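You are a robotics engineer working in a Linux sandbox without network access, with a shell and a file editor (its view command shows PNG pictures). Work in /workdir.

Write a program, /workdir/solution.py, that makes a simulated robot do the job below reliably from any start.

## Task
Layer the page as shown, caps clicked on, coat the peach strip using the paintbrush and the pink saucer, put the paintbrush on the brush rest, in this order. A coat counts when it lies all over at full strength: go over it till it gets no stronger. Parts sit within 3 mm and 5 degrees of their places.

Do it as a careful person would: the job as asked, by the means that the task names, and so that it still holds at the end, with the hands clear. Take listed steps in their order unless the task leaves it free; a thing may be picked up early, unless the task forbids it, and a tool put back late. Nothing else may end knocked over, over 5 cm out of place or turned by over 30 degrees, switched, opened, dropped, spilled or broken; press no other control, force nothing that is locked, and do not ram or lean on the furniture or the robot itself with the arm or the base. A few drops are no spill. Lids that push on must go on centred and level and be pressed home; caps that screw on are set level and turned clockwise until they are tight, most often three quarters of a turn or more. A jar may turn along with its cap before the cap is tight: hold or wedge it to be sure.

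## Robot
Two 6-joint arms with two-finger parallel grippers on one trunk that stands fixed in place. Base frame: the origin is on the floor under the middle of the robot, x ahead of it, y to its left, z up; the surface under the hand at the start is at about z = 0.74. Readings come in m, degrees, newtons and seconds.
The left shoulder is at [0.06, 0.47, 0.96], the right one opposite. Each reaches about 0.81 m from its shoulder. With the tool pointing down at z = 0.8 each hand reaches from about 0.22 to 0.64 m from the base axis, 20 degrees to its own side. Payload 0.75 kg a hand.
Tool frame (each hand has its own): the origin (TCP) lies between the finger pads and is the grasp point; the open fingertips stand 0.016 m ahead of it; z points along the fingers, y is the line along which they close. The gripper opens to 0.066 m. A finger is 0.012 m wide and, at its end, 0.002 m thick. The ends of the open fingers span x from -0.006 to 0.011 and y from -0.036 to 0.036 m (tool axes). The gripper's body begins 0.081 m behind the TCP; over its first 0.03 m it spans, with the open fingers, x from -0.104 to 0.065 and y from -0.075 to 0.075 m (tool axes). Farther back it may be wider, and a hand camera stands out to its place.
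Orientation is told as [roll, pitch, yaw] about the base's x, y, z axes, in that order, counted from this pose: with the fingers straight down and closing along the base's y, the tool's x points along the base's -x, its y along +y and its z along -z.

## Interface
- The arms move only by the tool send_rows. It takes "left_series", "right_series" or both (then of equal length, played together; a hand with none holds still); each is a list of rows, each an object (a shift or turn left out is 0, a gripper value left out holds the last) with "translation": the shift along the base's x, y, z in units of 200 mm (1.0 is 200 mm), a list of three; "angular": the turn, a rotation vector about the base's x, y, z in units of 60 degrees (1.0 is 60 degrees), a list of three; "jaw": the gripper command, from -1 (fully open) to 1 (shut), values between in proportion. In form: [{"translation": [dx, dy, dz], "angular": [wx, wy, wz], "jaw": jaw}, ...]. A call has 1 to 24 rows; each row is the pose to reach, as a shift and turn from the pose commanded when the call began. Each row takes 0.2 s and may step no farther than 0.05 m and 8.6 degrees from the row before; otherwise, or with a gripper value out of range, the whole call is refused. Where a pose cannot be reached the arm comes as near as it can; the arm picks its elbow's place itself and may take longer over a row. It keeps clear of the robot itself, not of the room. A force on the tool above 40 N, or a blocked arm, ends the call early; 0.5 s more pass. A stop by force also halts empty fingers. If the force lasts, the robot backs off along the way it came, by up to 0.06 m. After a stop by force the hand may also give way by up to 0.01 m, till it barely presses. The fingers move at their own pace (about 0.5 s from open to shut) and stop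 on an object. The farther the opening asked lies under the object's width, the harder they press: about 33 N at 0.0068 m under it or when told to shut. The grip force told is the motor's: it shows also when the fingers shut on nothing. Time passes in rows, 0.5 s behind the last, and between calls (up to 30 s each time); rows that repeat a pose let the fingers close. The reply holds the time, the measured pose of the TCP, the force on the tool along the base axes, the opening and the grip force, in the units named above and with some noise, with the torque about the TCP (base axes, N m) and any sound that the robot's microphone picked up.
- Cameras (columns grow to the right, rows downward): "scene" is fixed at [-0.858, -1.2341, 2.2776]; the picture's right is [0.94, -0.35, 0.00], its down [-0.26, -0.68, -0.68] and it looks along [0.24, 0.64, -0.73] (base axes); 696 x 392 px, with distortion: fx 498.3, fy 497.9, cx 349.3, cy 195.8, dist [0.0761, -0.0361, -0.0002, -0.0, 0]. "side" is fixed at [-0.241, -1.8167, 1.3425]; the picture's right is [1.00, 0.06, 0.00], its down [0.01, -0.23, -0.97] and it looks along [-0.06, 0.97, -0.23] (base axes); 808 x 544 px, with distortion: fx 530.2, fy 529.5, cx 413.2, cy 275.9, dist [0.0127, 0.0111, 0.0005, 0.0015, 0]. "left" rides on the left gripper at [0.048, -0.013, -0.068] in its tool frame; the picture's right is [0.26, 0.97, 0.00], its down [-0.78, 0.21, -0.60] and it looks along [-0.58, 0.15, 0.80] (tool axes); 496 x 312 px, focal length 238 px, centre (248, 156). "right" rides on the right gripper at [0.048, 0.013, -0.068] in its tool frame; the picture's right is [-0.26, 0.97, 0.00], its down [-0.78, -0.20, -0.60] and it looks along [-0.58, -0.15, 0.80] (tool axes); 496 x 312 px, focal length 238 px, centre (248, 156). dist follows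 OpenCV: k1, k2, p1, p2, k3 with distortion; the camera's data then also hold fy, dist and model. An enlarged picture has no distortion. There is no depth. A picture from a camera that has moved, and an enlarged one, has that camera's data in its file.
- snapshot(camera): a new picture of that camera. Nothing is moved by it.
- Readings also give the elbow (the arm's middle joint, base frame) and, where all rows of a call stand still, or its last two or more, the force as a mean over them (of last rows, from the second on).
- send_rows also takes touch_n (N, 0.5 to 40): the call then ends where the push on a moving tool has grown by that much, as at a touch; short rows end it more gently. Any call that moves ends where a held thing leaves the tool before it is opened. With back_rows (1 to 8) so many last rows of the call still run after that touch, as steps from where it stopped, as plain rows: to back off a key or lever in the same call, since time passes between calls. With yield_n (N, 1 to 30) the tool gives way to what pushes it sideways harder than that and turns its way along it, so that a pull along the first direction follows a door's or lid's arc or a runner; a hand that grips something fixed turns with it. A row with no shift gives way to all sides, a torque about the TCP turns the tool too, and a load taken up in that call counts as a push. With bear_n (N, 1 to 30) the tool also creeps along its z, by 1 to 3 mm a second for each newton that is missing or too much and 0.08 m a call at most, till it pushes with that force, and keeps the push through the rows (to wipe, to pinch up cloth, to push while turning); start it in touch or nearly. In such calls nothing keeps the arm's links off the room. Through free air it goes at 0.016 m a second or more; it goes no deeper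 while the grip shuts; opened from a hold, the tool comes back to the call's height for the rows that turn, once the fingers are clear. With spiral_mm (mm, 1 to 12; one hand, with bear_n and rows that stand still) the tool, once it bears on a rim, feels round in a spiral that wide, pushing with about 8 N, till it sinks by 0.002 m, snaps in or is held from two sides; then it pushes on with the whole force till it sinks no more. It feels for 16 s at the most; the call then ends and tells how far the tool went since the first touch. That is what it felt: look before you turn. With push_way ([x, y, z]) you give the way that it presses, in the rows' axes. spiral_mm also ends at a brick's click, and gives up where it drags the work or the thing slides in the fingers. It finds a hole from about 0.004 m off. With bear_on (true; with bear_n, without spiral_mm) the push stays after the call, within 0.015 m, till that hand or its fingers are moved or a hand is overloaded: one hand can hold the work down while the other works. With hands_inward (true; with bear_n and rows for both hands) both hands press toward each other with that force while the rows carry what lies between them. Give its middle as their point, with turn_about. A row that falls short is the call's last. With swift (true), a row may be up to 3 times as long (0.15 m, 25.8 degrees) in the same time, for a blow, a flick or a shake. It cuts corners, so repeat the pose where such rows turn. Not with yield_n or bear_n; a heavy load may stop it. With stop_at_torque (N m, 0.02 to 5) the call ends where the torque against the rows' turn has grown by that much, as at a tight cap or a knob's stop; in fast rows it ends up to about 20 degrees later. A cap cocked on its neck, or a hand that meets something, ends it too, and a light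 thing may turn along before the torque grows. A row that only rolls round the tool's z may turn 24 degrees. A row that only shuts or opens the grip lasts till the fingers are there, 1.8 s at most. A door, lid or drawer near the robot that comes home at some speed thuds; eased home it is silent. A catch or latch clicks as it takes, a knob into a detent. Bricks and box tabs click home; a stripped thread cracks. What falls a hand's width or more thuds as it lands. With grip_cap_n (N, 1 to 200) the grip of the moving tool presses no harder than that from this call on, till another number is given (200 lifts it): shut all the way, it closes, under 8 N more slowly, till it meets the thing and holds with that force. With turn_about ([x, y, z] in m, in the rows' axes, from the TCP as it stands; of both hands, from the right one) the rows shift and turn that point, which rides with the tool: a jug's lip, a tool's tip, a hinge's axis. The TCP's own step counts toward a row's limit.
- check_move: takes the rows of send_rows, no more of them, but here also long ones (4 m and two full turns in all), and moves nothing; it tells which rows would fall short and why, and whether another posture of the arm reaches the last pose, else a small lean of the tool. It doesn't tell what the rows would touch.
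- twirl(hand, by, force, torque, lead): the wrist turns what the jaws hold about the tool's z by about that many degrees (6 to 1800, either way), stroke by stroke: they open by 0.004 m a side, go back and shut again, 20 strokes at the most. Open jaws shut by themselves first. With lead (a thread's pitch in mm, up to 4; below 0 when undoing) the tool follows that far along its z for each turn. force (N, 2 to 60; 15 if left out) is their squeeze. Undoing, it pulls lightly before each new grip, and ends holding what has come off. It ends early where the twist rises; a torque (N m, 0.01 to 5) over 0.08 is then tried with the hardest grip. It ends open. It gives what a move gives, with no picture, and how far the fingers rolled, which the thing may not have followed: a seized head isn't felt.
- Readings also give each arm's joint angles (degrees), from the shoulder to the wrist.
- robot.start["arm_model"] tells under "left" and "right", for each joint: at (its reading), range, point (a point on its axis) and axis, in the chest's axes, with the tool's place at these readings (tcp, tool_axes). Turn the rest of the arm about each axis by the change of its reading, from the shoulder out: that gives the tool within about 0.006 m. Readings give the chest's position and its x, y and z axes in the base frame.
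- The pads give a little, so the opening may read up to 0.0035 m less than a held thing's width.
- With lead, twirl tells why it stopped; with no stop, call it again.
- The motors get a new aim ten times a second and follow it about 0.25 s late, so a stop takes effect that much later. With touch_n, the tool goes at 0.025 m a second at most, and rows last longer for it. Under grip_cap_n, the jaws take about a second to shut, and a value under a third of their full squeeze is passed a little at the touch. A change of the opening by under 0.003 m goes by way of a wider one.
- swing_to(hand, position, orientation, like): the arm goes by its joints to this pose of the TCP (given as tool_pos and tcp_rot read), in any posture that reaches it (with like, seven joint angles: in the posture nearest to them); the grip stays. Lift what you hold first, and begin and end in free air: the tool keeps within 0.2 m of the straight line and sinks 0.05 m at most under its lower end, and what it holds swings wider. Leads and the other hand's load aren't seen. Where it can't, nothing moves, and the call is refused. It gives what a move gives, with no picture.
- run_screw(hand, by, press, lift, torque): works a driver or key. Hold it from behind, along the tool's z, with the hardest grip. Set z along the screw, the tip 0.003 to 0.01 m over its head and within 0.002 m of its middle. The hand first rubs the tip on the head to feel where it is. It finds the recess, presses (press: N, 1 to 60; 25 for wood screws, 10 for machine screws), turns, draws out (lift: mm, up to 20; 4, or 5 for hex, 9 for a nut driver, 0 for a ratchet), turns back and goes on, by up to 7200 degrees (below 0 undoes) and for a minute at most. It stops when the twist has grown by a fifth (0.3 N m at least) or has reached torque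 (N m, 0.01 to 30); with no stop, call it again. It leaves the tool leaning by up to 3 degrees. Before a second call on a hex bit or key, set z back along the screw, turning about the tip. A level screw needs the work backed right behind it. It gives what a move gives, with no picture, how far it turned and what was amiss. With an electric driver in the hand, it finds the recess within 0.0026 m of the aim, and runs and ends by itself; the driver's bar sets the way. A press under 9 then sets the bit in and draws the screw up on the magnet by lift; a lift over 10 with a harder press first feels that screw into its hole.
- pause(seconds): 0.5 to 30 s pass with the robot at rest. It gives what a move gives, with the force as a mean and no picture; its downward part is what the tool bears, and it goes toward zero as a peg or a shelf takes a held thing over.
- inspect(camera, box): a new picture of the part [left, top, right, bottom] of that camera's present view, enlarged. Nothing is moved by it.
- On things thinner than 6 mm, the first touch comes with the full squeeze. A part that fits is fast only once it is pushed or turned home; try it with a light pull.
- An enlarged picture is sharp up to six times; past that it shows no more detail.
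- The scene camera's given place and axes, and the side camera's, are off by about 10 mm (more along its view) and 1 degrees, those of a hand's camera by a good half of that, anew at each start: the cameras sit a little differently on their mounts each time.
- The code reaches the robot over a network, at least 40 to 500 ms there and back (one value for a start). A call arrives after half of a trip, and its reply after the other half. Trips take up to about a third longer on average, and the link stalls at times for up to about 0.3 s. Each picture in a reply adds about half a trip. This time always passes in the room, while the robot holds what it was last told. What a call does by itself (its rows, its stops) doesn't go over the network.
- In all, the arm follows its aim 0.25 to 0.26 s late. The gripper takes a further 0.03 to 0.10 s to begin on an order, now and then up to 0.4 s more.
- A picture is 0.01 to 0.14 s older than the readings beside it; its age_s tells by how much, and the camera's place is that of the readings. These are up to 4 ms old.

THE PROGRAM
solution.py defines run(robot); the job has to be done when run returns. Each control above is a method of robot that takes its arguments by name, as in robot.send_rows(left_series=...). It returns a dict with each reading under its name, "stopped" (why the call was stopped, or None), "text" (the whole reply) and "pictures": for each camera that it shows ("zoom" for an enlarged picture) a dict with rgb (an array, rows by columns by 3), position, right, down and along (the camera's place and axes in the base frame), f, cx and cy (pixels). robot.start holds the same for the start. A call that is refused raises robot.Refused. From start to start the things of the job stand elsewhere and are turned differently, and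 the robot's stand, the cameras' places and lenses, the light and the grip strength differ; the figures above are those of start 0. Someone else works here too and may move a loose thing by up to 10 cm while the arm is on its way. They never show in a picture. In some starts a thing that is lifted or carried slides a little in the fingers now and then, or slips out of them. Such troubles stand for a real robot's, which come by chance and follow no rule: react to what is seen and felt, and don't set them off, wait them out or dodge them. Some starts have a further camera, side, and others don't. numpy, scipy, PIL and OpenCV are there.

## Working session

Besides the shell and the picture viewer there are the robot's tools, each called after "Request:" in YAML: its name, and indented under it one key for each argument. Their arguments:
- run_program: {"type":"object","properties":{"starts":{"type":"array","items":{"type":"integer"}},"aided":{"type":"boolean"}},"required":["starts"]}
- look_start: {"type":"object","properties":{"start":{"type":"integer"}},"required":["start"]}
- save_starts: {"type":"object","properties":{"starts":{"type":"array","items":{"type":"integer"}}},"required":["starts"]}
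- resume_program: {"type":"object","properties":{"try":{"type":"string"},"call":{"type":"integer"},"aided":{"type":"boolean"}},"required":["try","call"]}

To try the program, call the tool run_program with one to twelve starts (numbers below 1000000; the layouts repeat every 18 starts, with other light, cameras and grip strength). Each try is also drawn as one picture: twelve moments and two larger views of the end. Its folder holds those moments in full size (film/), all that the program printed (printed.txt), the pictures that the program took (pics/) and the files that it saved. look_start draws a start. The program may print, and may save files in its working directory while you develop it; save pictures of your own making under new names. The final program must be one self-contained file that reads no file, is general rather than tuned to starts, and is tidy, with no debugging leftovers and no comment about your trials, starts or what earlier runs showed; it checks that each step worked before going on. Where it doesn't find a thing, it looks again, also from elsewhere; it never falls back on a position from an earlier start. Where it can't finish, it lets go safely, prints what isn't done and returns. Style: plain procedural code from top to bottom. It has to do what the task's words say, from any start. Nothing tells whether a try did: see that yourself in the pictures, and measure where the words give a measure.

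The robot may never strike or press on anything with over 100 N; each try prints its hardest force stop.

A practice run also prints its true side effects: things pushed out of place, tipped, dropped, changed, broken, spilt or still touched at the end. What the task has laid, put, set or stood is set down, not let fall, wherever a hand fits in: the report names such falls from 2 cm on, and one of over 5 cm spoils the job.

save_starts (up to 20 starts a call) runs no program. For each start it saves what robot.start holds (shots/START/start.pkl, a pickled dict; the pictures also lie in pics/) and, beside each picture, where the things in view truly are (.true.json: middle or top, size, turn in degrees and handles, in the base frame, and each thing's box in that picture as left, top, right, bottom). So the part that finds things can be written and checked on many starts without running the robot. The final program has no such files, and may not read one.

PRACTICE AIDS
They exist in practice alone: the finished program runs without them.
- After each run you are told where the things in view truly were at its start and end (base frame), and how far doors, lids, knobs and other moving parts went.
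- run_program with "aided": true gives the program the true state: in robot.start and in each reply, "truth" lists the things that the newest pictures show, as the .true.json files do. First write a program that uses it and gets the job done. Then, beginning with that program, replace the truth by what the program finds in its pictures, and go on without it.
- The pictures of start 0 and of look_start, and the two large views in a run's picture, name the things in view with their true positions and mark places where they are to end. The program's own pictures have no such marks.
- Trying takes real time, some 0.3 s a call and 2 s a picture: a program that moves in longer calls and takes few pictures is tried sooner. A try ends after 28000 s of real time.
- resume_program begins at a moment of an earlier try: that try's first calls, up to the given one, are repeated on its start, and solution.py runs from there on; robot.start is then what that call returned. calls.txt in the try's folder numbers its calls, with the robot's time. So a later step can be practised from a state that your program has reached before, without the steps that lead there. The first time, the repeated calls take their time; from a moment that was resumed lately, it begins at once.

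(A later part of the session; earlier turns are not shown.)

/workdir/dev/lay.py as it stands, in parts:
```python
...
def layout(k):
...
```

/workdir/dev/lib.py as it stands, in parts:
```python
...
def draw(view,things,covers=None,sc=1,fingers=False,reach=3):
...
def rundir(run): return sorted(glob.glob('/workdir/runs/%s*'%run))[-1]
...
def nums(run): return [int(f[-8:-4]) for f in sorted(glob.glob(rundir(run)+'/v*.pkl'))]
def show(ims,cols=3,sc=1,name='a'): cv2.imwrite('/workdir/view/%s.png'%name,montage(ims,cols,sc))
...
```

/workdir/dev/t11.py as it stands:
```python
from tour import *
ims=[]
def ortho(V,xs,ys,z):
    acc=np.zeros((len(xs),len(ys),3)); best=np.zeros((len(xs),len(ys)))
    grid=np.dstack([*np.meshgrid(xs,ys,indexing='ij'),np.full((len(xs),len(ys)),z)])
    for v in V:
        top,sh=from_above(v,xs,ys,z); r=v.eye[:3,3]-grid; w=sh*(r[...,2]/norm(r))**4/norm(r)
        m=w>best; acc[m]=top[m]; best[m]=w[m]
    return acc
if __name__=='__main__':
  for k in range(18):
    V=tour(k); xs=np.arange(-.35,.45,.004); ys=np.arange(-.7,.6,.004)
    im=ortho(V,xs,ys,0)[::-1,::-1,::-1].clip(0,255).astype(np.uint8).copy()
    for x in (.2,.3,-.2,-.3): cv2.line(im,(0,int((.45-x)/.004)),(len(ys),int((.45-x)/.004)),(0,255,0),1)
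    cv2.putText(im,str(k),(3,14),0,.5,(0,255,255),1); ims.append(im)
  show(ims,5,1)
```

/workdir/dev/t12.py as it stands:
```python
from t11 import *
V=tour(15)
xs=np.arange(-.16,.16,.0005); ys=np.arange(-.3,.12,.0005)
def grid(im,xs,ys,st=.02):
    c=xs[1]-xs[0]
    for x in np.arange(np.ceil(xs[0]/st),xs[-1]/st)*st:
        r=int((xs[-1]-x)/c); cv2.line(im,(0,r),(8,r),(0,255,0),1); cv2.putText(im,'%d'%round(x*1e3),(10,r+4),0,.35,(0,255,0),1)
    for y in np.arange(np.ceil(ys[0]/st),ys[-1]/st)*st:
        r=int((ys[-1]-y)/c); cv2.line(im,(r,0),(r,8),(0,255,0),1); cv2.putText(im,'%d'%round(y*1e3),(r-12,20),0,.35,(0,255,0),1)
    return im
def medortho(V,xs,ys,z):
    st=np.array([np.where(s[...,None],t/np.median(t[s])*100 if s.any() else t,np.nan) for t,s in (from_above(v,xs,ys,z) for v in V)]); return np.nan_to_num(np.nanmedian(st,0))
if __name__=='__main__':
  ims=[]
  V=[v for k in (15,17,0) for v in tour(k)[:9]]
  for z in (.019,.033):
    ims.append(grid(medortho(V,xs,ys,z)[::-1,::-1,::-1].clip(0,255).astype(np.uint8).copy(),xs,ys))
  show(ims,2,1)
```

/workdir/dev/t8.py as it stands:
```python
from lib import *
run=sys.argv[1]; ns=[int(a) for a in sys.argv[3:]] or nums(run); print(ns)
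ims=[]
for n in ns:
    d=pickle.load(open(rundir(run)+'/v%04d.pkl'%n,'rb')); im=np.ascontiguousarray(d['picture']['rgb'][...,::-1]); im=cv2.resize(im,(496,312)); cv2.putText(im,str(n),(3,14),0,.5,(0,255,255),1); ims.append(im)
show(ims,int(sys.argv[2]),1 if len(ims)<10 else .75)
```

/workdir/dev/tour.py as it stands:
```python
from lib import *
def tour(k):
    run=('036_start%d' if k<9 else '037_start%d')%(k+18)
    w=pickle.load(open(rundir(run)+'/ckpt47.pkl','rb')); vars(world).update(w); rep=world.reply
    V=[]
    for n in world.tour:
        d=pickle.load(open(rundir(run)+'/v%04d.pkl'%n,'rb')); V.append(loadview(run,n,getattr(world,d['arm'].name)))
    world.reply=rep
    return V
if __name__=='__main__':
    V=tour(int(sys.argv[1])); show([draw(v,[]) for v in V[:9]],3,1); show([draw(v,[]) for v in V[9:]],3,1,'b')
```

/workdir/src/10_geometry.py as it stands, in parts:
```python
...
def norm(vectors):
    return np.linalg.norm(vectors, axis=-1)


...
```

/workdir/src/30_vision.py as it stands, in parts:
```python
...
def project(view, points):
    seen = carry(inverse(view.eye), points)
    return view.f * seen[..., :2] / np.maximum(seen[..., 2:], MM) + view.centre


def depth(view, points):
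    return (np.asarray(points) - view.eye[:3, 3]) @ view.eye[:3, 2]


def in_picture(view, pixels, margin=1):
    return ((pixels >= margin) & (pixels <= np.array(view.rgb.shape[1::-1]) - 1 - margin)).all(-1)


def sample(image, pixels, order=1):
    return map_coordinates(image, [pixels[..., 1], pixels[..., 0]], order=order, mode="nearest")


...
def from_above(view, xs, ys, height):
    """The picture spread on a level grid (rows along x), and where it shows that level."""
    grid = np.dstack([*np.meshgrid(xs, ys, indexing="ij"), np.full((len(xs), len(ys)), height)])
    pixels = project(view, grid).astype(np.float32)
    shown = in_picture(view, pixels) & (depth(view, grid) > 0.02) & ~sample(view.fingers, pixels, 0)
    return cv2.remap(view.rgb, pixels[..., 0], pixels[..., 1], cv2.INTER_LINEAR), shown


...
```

View /workdir/view/b.png

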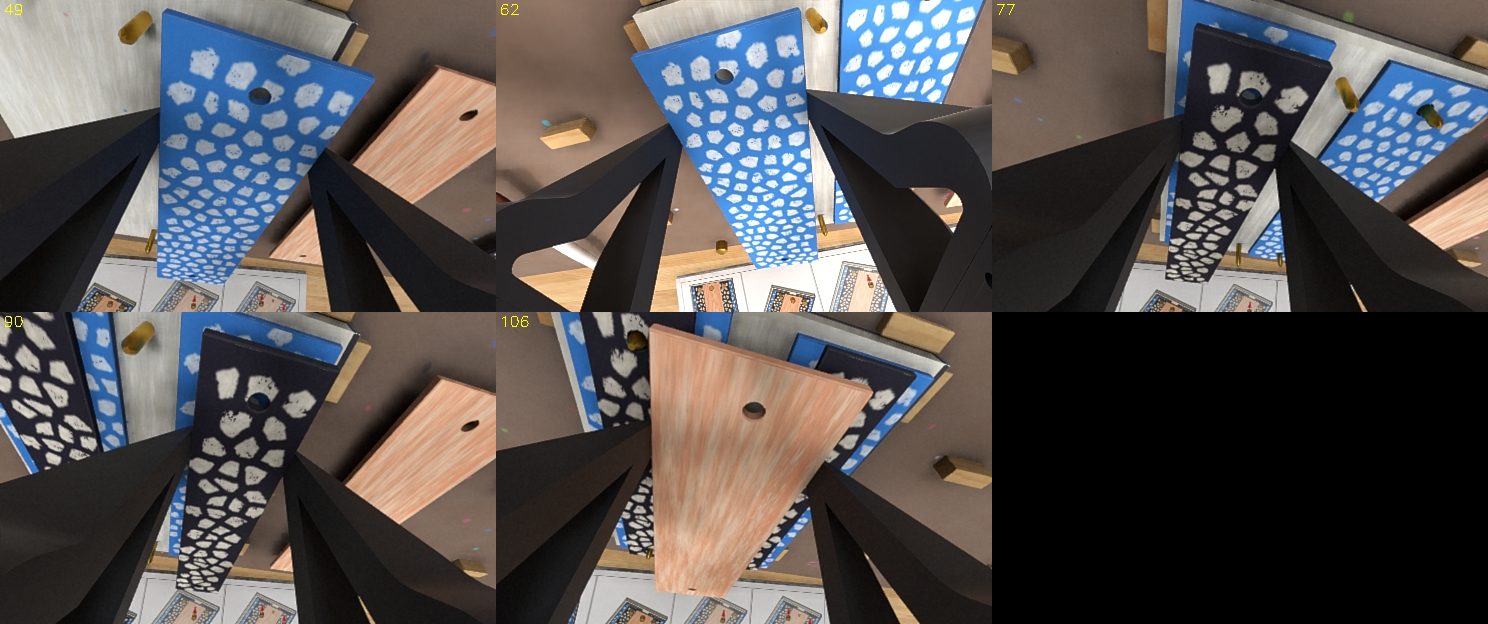

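View /workdir/view/a.png

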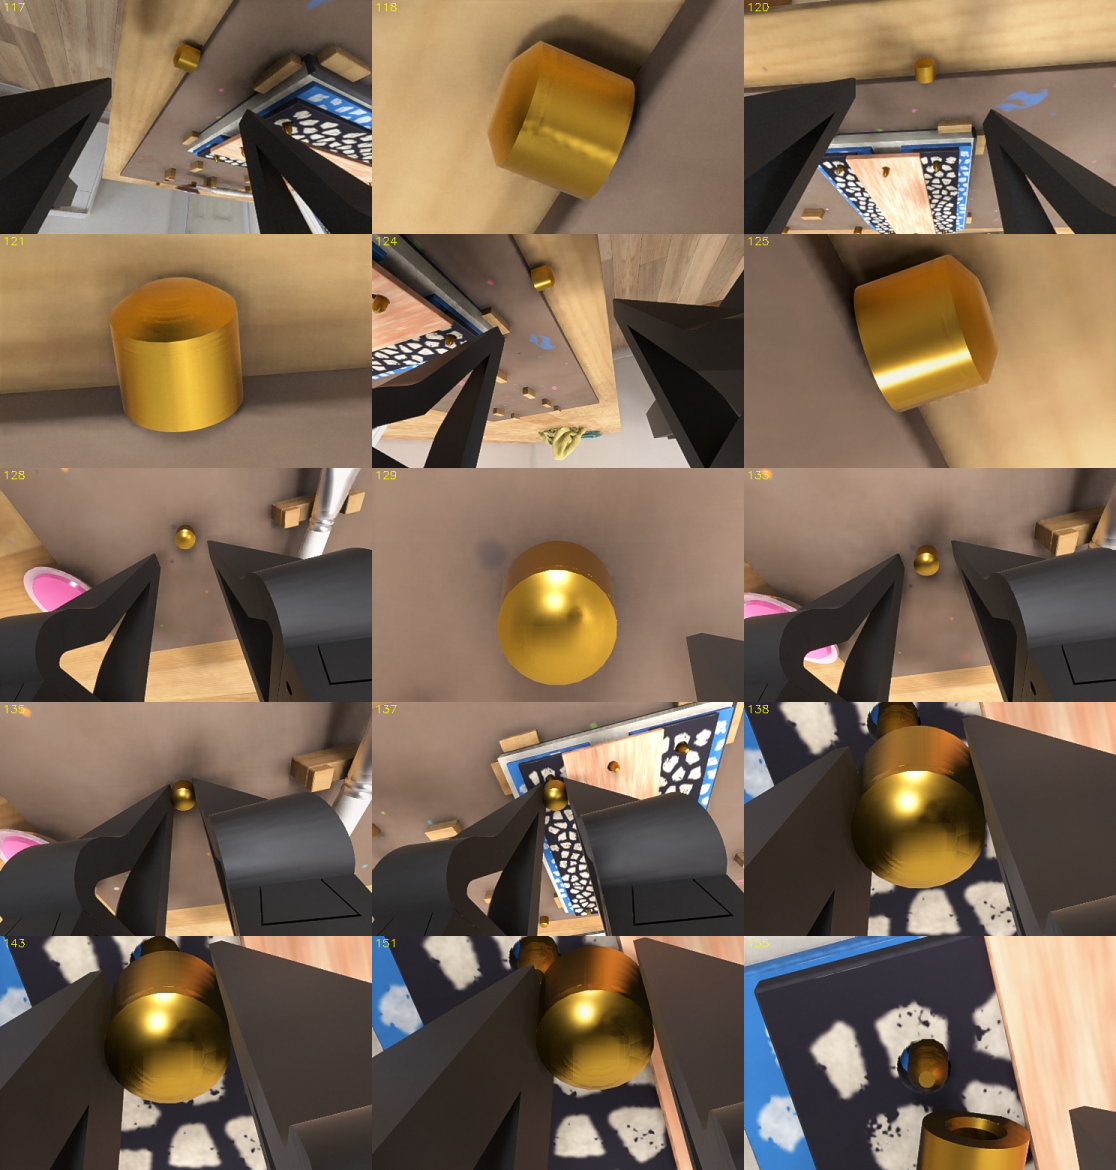

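```bash
cd /workdir/dev; cat > truthb.py <<'E'
from tour import *
import lay
def truth_things(k):
    run=('036_start%d' if k<9 else '037_start%d')%(k+18); T=lay.layout(k)
    for n in nums(run):
        for t in pickle.load(open(rundir(run)+'/v%04d.pkl'%n,'rb'))['truth'] or []:
            c=t.get('centre') or t.get('top')
            if not any(u['name']==t['name'] and norm(np.array(u.get('centre') or u.get('top'))-c)<.005 for u in T): T.append(t)
    J=np.array([t['centre'] for t in T if 'journal' in t['name']][0]); J[2]=.74
    for t in T: t['p']=np.array(t.get('centre') or t.get('top'))-J
    return T,J
if __name__=='__main__':
    A={k:truth_things(k) for k in range(18)}; pickle.dump(A,open('truth18.pkl','wb'))
    for k,(T,J) in A.items(): print(k,[(tuple((t['p']*1e3).round().astype(int).tolist()),t['tilt']) for t in T if t['name']=='post cap' and t['tilt']>3],sum(t['name']=='post cap' for t in T))
    print([t for t in A[0][0] if t['name'] in('paintbrush','pink saucer','paintbrush bristles')], [t for t in A[0][0] if t['name']=='post cap'][-1])
E
python3 truthb.py
cat > t13.py <<'E'
from tour import *
A=pickle.load(open('truth18.pkl','rb'))
rows=[]
for k in range(18):
    V=tour(k); T=A[k][0]; r=[];bg=[];bd=[]
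    for v in V:
        R,G,B=cv2.split(v.rgb); c=1-B/((R+G)/2+5)
        for t in T:
            if t['name']=='post cap':
                p=project(v,t['p'])
                if in_picture(v,p,4) and not sample(v.fingers,p[None],0)[0] and depth(v,t['p'])>0 and norm(t['p']-v.eye[:3,3])<.4:
                    x,y=p.round().astype(int); r.append(np.sort(c[y-3:y+4,x-3:x+4].ravel())[-15])
        top,sh=from_above(v,np.arange(-.195,-.155,.004),np.arange(-.55,.4,.004),0)
        if sh.sum()>100: bg.append(np.percentile(1-top[sh][:,2]/(top[sh][:,:2].mean(1)+5),90))
    print(k,len(r),np.percentile(r,[0,10,30,50,90]).round(2),'table',np.percentile(bg,[0,50,100]).round(2))
E
python3 t13.py
```

```text
0 [((-157, 38, 7), 89)] 6
1 [((-157, -177, 7), 87)] 6
2 [] 6
3 [((15, -427, 7), 88)] 6
4 [] 6
5 [] 6
6 [] 6
7 [((158, -164, 7), 90)] 6
8 [((169, -159, 6), 180), ((171, -336, 6), 180)] 6
9 [] 6
10 [((-168, -282, 6), 180)] 6
11 [] 6
12 [] 6
13 [] 6
14 [] 6
15 [] 6
16 [] 6
17 [] 6
[{'name': 'paintbrush', 'centre': [0.514, -0.192, 0.769], 'size': [0.192, 0.021, 0.013], 'yaw': 171.0, 'tilt': 3, 'foot_top_z': [0.757, 0.78], 'box': [615, 322, 690, 341], 'p': array([ 0.074, -0.242,  0.029])}, {'name': 'pink saucer', 'centre': [0.496, -0.38, 0.753], 'size': [0.08, 0.08, 0.013], 'yaw': 12.0, 'tilt': 14, 'foot_top_z': [0.736, 0.771], 'box': [646, 362, 683, 387], 'p': array([ 0.056, -0.43 ,  0.013])}, {'name': 'paintbrush bristles', 'centre': [0.41, -0.177, 0.773], 'moves': 'turns', 'axis': [-0.15, -0.99, 0.01], 'pivot': [0.419, -0.178, 0.773], 'now': 0.1, 'shut_open': [-45.0, 45.0], 'box': [607, 321, 615, 326], 'p': array([-0.03 , -0.227,  0.033])}] {'name': 'post cap', 'centre': [0.283, 0.088, 0.747], 'size': [0.014, 0.014, 0.012], 'yaw': 86.0, 'tilt': 89, 'foot_top_z': [0.739, 0.755], 'p':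 array([-0.157,  0.038,  0.007])}
0 21 [0.15 0.68 0.73 0.75 0.85] table [0.39 0.43 0.46]
1 31 [0.1  0.65 0.68 0.73 0.82] table [0.39 0.46 0.48]
2 23 [0.5  0.59 0.63 0.69 0.78] table [0.33 0.44 0.49]
3 27 [0.51 0.55 0.59 0.65 0.77] table [0.37 0.42 0.46]
4 28 [0.59 0.62 0.64 0.66 0.8 ] table [0.37 0.42 0.46]
5 26 [0.66 0.69 0.71 0.75 0.81] table [0.42 0.46 0.51]
6 21 [0.57 0.6  0.68 0.75 0.82] table [0.39 0.47 0.5 ]
7 22 [0.67 0.7  0.72 0.73 0.79] table [0.42 0.46 0.49]
8 26 [0.57 0.65 0.69 0.75 0.86] table [0.38 0.42 0.46]
9 24 [0.64 0.67 0.73 0.75 0.81] table [0.41 0.43 0.49]
10 34 [0.6  0.64 0.68 0.71 0.88] table [0.38 0.43 0.58]
11 31 [0.48 0.55 0.6  0.65 0.75] table [0.36 0.44 0.45]
12 22 [0.11 0.65 0.71 0.72 0.79] table [0.37 0.42 0.46]
13 33 [0.06 0.16 0.44 0.53 0.66] table [0.27 0.41 0.47]
14 23 [0.59 0.63 0.68 0.7  0.84] table [0.38 0.41 0.47]
15 25 [0.57 0.69 0.72 0.73 0.88] table [0.38 0.44 0.47]
16 20 [0.57 0.6  0.63 0.65 0.74] table [0.41 0.45 0.48]
17 17 [0.56 0.67 0.69 0.75 0.8 ] table [0.42 0.47 0.53]
```

```bash
cd /workdir/dev; python3 -c "
from tour import *
V=tour(13); show([draw(v,[]) for v in V[:9]],3,1)"
```

```text
(no output)
```

View /workdir/view/a.png

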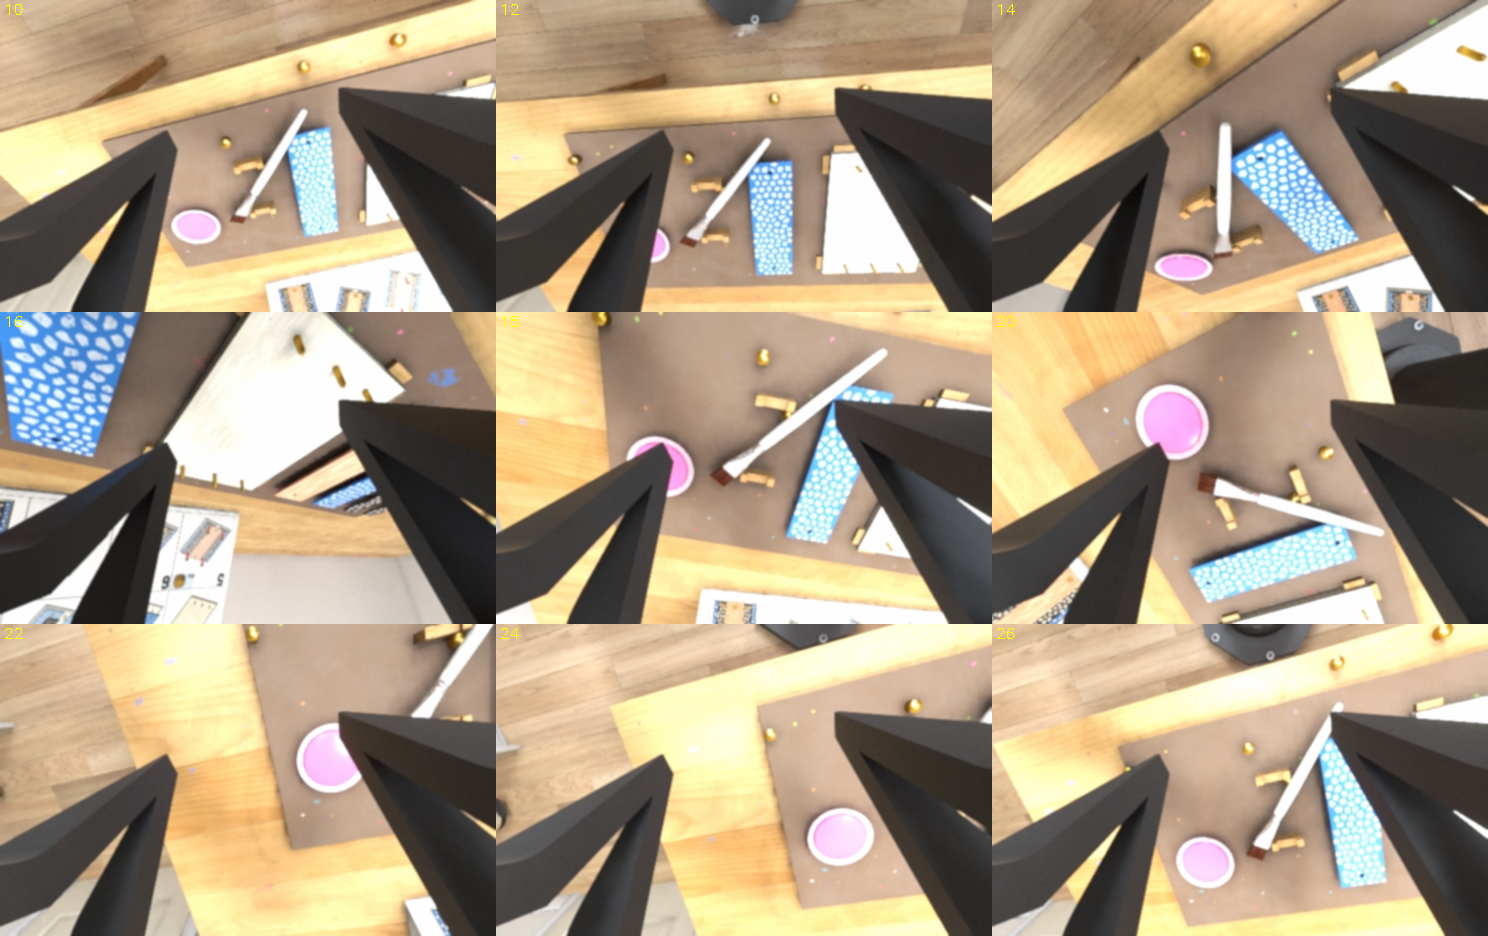

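```bash
cd /workdir/dev; cat > t13.py <<'E'
from tour import *
A=pickle.load(open('truth18.pkl','rb'))
def ground_hit(v,px,z):
    ray=v.eye[:3,:3]@np.r_[(px-v.centre)/v.f,1]
    return v.eye[:3,3]+ray*(z-v.eye[2,3])/ray[2], ray[2]<-.35*norm(ray)
def cand(v,thr,con):
    R,G,B=cv2.split(v.rgb); c=(np.minimum(G,.8*R)-B)/(np.minimum(G,.8*R)+12)
    bg=cv2.medianBlur((c.clip(0,1)*255).astype(np.uint8),31)/255
    m=((c>thr)&(c>bg+con)&~v.fingers).astype(np.uint8)
    m=cv2.morphologyEx(m,cv2.MORPH_CLOSE,np.ones((5,5)))
    n,lab,st,ce=cv2.connectedComponentsWithStats(m); out=[]
    for i in range(1,n):
        p,ok=ground_hit(v,ce[i],.015)
        if not ok: continue
        if abs(p[0])>.15 or abs(p[1])>.42: p,ok=ground_hit(v,ce[i],.006)
        d=v.f*.014/depth(v,p)
        if d>6 and abs(p[0])<.24 and -.62<p[1]<.55 and .15<st[i,4]/d**2<2 and max(st[i,2:4])<2.2*d and not(abs(p[0])<.115 and abs(p[1])<.08): out.append((p,st[i,4]/d**2,c[lab==i].mean()))
    return out
for thr,con in ((.38,.08),(.42,.1),(.46,.12),(.5,.12)):
  tp=fp=0; hist=[]; FP=[]
  for k in range(18):
    V=tour(k); C=np.array([t['p'] for t in A[k][0] if t['name']=='post cap']); hit=np.zeros(6,int)
    for v in V:
        for p,a,c in cand(v,thr,con):
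            d=norm(C[:,:2]-p[:2])
            if d.min()<.012: hit[d.argmin()]+=1
            else: fp+=1; FP.append((k,v.n,*(p[:2]*1e3).round(),round(a,2),round(c,2)))
    hist+=list(hit)
    if hit.min()<2: print('  ',k,hit,C[hit<2])
  print(thr,con,np.bincount(hist),fp)
print(np.array(FP)[:40])
E
python3 t13.py
```

```text
   1 [6 1 9 6 3 6] [[-0.101 -0.484  0.006]]
   13 [6 4 5 7 0 4] [[ 0.021 -0.275  0.015]]
   15 [ 3 11  6  1  6 11] [[-0.106 -0.479  0.006]]
   17 [7 5 2 3 1 4] [[-0.077 -0.48   0.006]]
0.38 0.08 [ 1  3  9 11 18 19 24  9  4  2  1  5  2] 148
   1 [6 1 9 6 3 6] [[-0.101 -0.484  0.006]]
   13 [6 4 5 7 0 3] [[ 0.021 -0.275  0.015]]
   15 [ 3 11  6  1  6 11] [[-0.106 -0.479  0.006]]
   17 [7 5 2 2 1 4] [[-0.077 -0.48   0.006]]
0.42 0.1 [ 1  3 10 14 15 19 23 10  2  3  1  5  2] 21
   1 [6 1 9 6 3 6] [[-0.101 -0.484  0.006]]
   13 [5 4 6 5 0 1] [[ 0.021 -0.275  0.015]
 [-0.058 -0.217  0.015]]
   15 [ 3 11  6  1  6 11] [[-0.106 -0.479  0.006]]
   17 [7 5 2 2 1 4] [[-0.077 -0.48   0.006]]
0.46 0.12 [ 1  4 10 13 15 21 24  7  2  2  2  5  2] 9
   1 [6 1 9 6 3 6] [[-0.101 -0.484  0.006]]
   13 [5 3 6 4 0 1] [[ 0.021 -0.275  0.015]
 [-0.058 -0.217  0.015]]
   15 [ 3 11  6  1  6 11] [[-0.106 -0.479  0.006]]
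   17 [7 5 2 2 1 4] [[-0.077 -0.48   0.006]]
0.5 0.12 [ 1  4 10 17 14 22 23  5  1  2  2  5  2] 9
[[   2.     10.    162.   -159.      0.73    0.54]
 [   3.     44.    117.     -9.      0.21    0.54]
 [   5.     10.    162.   -221.      0.42    0.58]
 [   5.     12.    161.   -222.      0.44    0.56]
 [   5.     14.    173.   -233.      0.28    0.54]
 [   7.     14.    147.   -158.      0.23    0.55]
 [   7.     40.    148.   -150.      0.26    0.55]
 [   7.     44.    146.   -154.      0.18    0.54]
 [  16.     44.    117.     -8.      0.27    0.53]]
```

```bash
cd /workdir/dev; cat > t14.py <<'E'
from t12 import *
xs=np.arange(-.13,.11,.00025); ys=np.arange(-.265,-.205,.00025); ims=[]
for k,i in ((1,5),(4,8),(11,5),(14,8)):
    v=tour(k)[i]; top,sh=from_above(v,xs,ys,.030)
    im=grid(top[::-1,::-1,::-1].clip(0,255).astype(np.uint8).copy(),xs,ys,.01); ims.append(im)
show(ims,4,1)
E
python3 t14.py; python3 t8.py 033 4;  cp ../view/a.png ../view/b.png; python3 t14.py; cat ptools.py; cat x14.py
```

```text
[153, 154, 166, 173, 178, 183, 188, 193]
def brush_at(tip,yaw,slope,roll=0): return pose(tip,rz(yaw*DEG)@ry(slope*DEG)@rx(roll*DEG))@pose([-.118,0,0])
def tr(tag,cam,J=(.44,.05,.74)):
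    r=world.robot.snapshot(camera=cam); T={t['name']:t for t in r.get('truth',[])}
    if 'paintbrush' in T and 'paintbrush bristles' in T:
        b,h=T['paintbrush'],T['paintbrush bristles']; c=np.array(b['centre'])-J; p=np.array(h['pivot'])-J
        W=where(world.right); Ti=inverse(W)
        print('   T',tag,'pivot',(p*1e3).round(),'bend',h['now'],'in tool: c',(carry(Ti,c)*1e3).round(),'p',(carry(Ti,p)*1e3).round(),'ax',(np.array(h['axis'])@W[:3,:3]).round(2),'w',opening(world.right))
        x=(p-c)/norm(p-c); y=np.array(h['axis'],float); y-=x*(x@y); y/=norm(y); y*=np.sign(y@W[:3,1])
        return inverse(pose(p-x*.096,np.array([x,y,np.cross(x,y)]).T))@W
    else: print('   T',tag,'unseen')
XS,YS=np.arange(-.099,.1,.002),np.arange(-.027,.028,.002)
def pink(arm):
    v=look(arm,[0,0,.033],.26); top,shown=from_above(v,XS,YS,.033); return top
def tint(top): return np.log((top[...,2]+1)/(top[...,1]+1))
def brush_at(tip,yaw,slope,roll=0): return pose(tip,rz(yaw*DEG)@ry(slope*DEG)@rx(roll*DEG))@pose([-.118,0,0])
def tr(tag,cam,J=(.44,.05,.74)):
    r=world.robot.snapshot(camera=cam); T={t['name']:t for t in r.get('truth',[])}
    if 'paintbrush' in T and 'paintbrush bristles' in T:
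        b,h=T['paintbrush'],T['paintbrush bristles']; c=np.array(b['centre'])-J; p=np.array(h['pivot'])-J
        W=where(world.right); Ti=inverse(W)
        print('   T',tag,'pivot',(p*1e3).round(),'bend',h['now'],'in tool: c',(carry(Ti,c)*1e3).round(),'p',(carry(Ti,p)*1e3).round(),'ax',(np.array(h['axis'])@W[:3,:3]).round(2),'w',opening(world.right))
        x=(p-c)/norm(p-c); y=np.array(h['axis'],float); y-=x*(x@y); y/=norm(y); y*=np.sign(y@W[:3,1])
        return inverse(pose(p-x*.096,np.array([x,y,np.cross(x,y)]).T))@W
    else: print('   T',tag,'unseen')
XS,YS=np.arange(-.099,.1,.002),np.arange(-.027,.028,.002)
def pink(arm):
    v=look(arm,[0,0,.033],.26); top,shown=from_above(v,XS,YS,.033); return top
def tint(top): return np.log((top[...,2]+1)/(top[...,1]+1))
def run(robot):
    restore(robot,'023',115); DBG.calls=142; L,R=world.left,world.right; arm=R; arm.jaw=.03; swing(arm,told_joints(arm))
    B2=pose([-.024,-.235,.030]); G=hand_pose([-.015,0,.009],0,45*DEG)
    travel(arm,shifted(B2@G,.03*UP)); move(arm,shifted(B2@G,.004*UP),step=.015); settle(arm,B2@G); set_jaw(arm,0,200)
    move(arm,shifted(B2@G,.08*UP)); G=tr('lifted','right')
    travel(L,hand_pose([.0,.19,.17],-90*DEG,-5*DEG)); v=look(L); sight(v); t0=pink(L); print('rgb',t0[20:80,4:-4].mean((0,1)))
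    S=np.array([.056,-.43,0]); world.G=G; world.t0=t0; ckpt()
    def dip():
        travel(arm,brush_at(S+[0,0,.04],20,55)@G,.2); move(arm,brush_at(S+[0,0,.013],20,55)@G,step=.01); tr('dip','right'); world.reply=world.robot.pause(seconds=1)
        move(arm,brush_at(S+[0,0,.08],20,55)@G)
    dip()
    for k in range(6):
        T=brush_at([.03,0,.028],45,35)@G
        travel(arm,shifted(T,.02*UP),.2 if k==0 else .1); move(arm,T,step=.01); 
        if k<2: print('slack',slack(arm,T)); tr('touch','left')
        T=brush_at([-.06,0,.028],45,35)@G; move(arm,T,step=.01)
        if k<2: tr('end','left')
        move(arm,shifted(T,.03*UP),shifted(T,[0,-.1,.05])); t=tint(pink(L))-tint(t0)
        print(k,'across',(t[30:60].mean(0)[::2]*100).round().astype(int),'along',(t[:,11:17].mean(1)[::5]*100).round().astype(int))
    ckpt()
```

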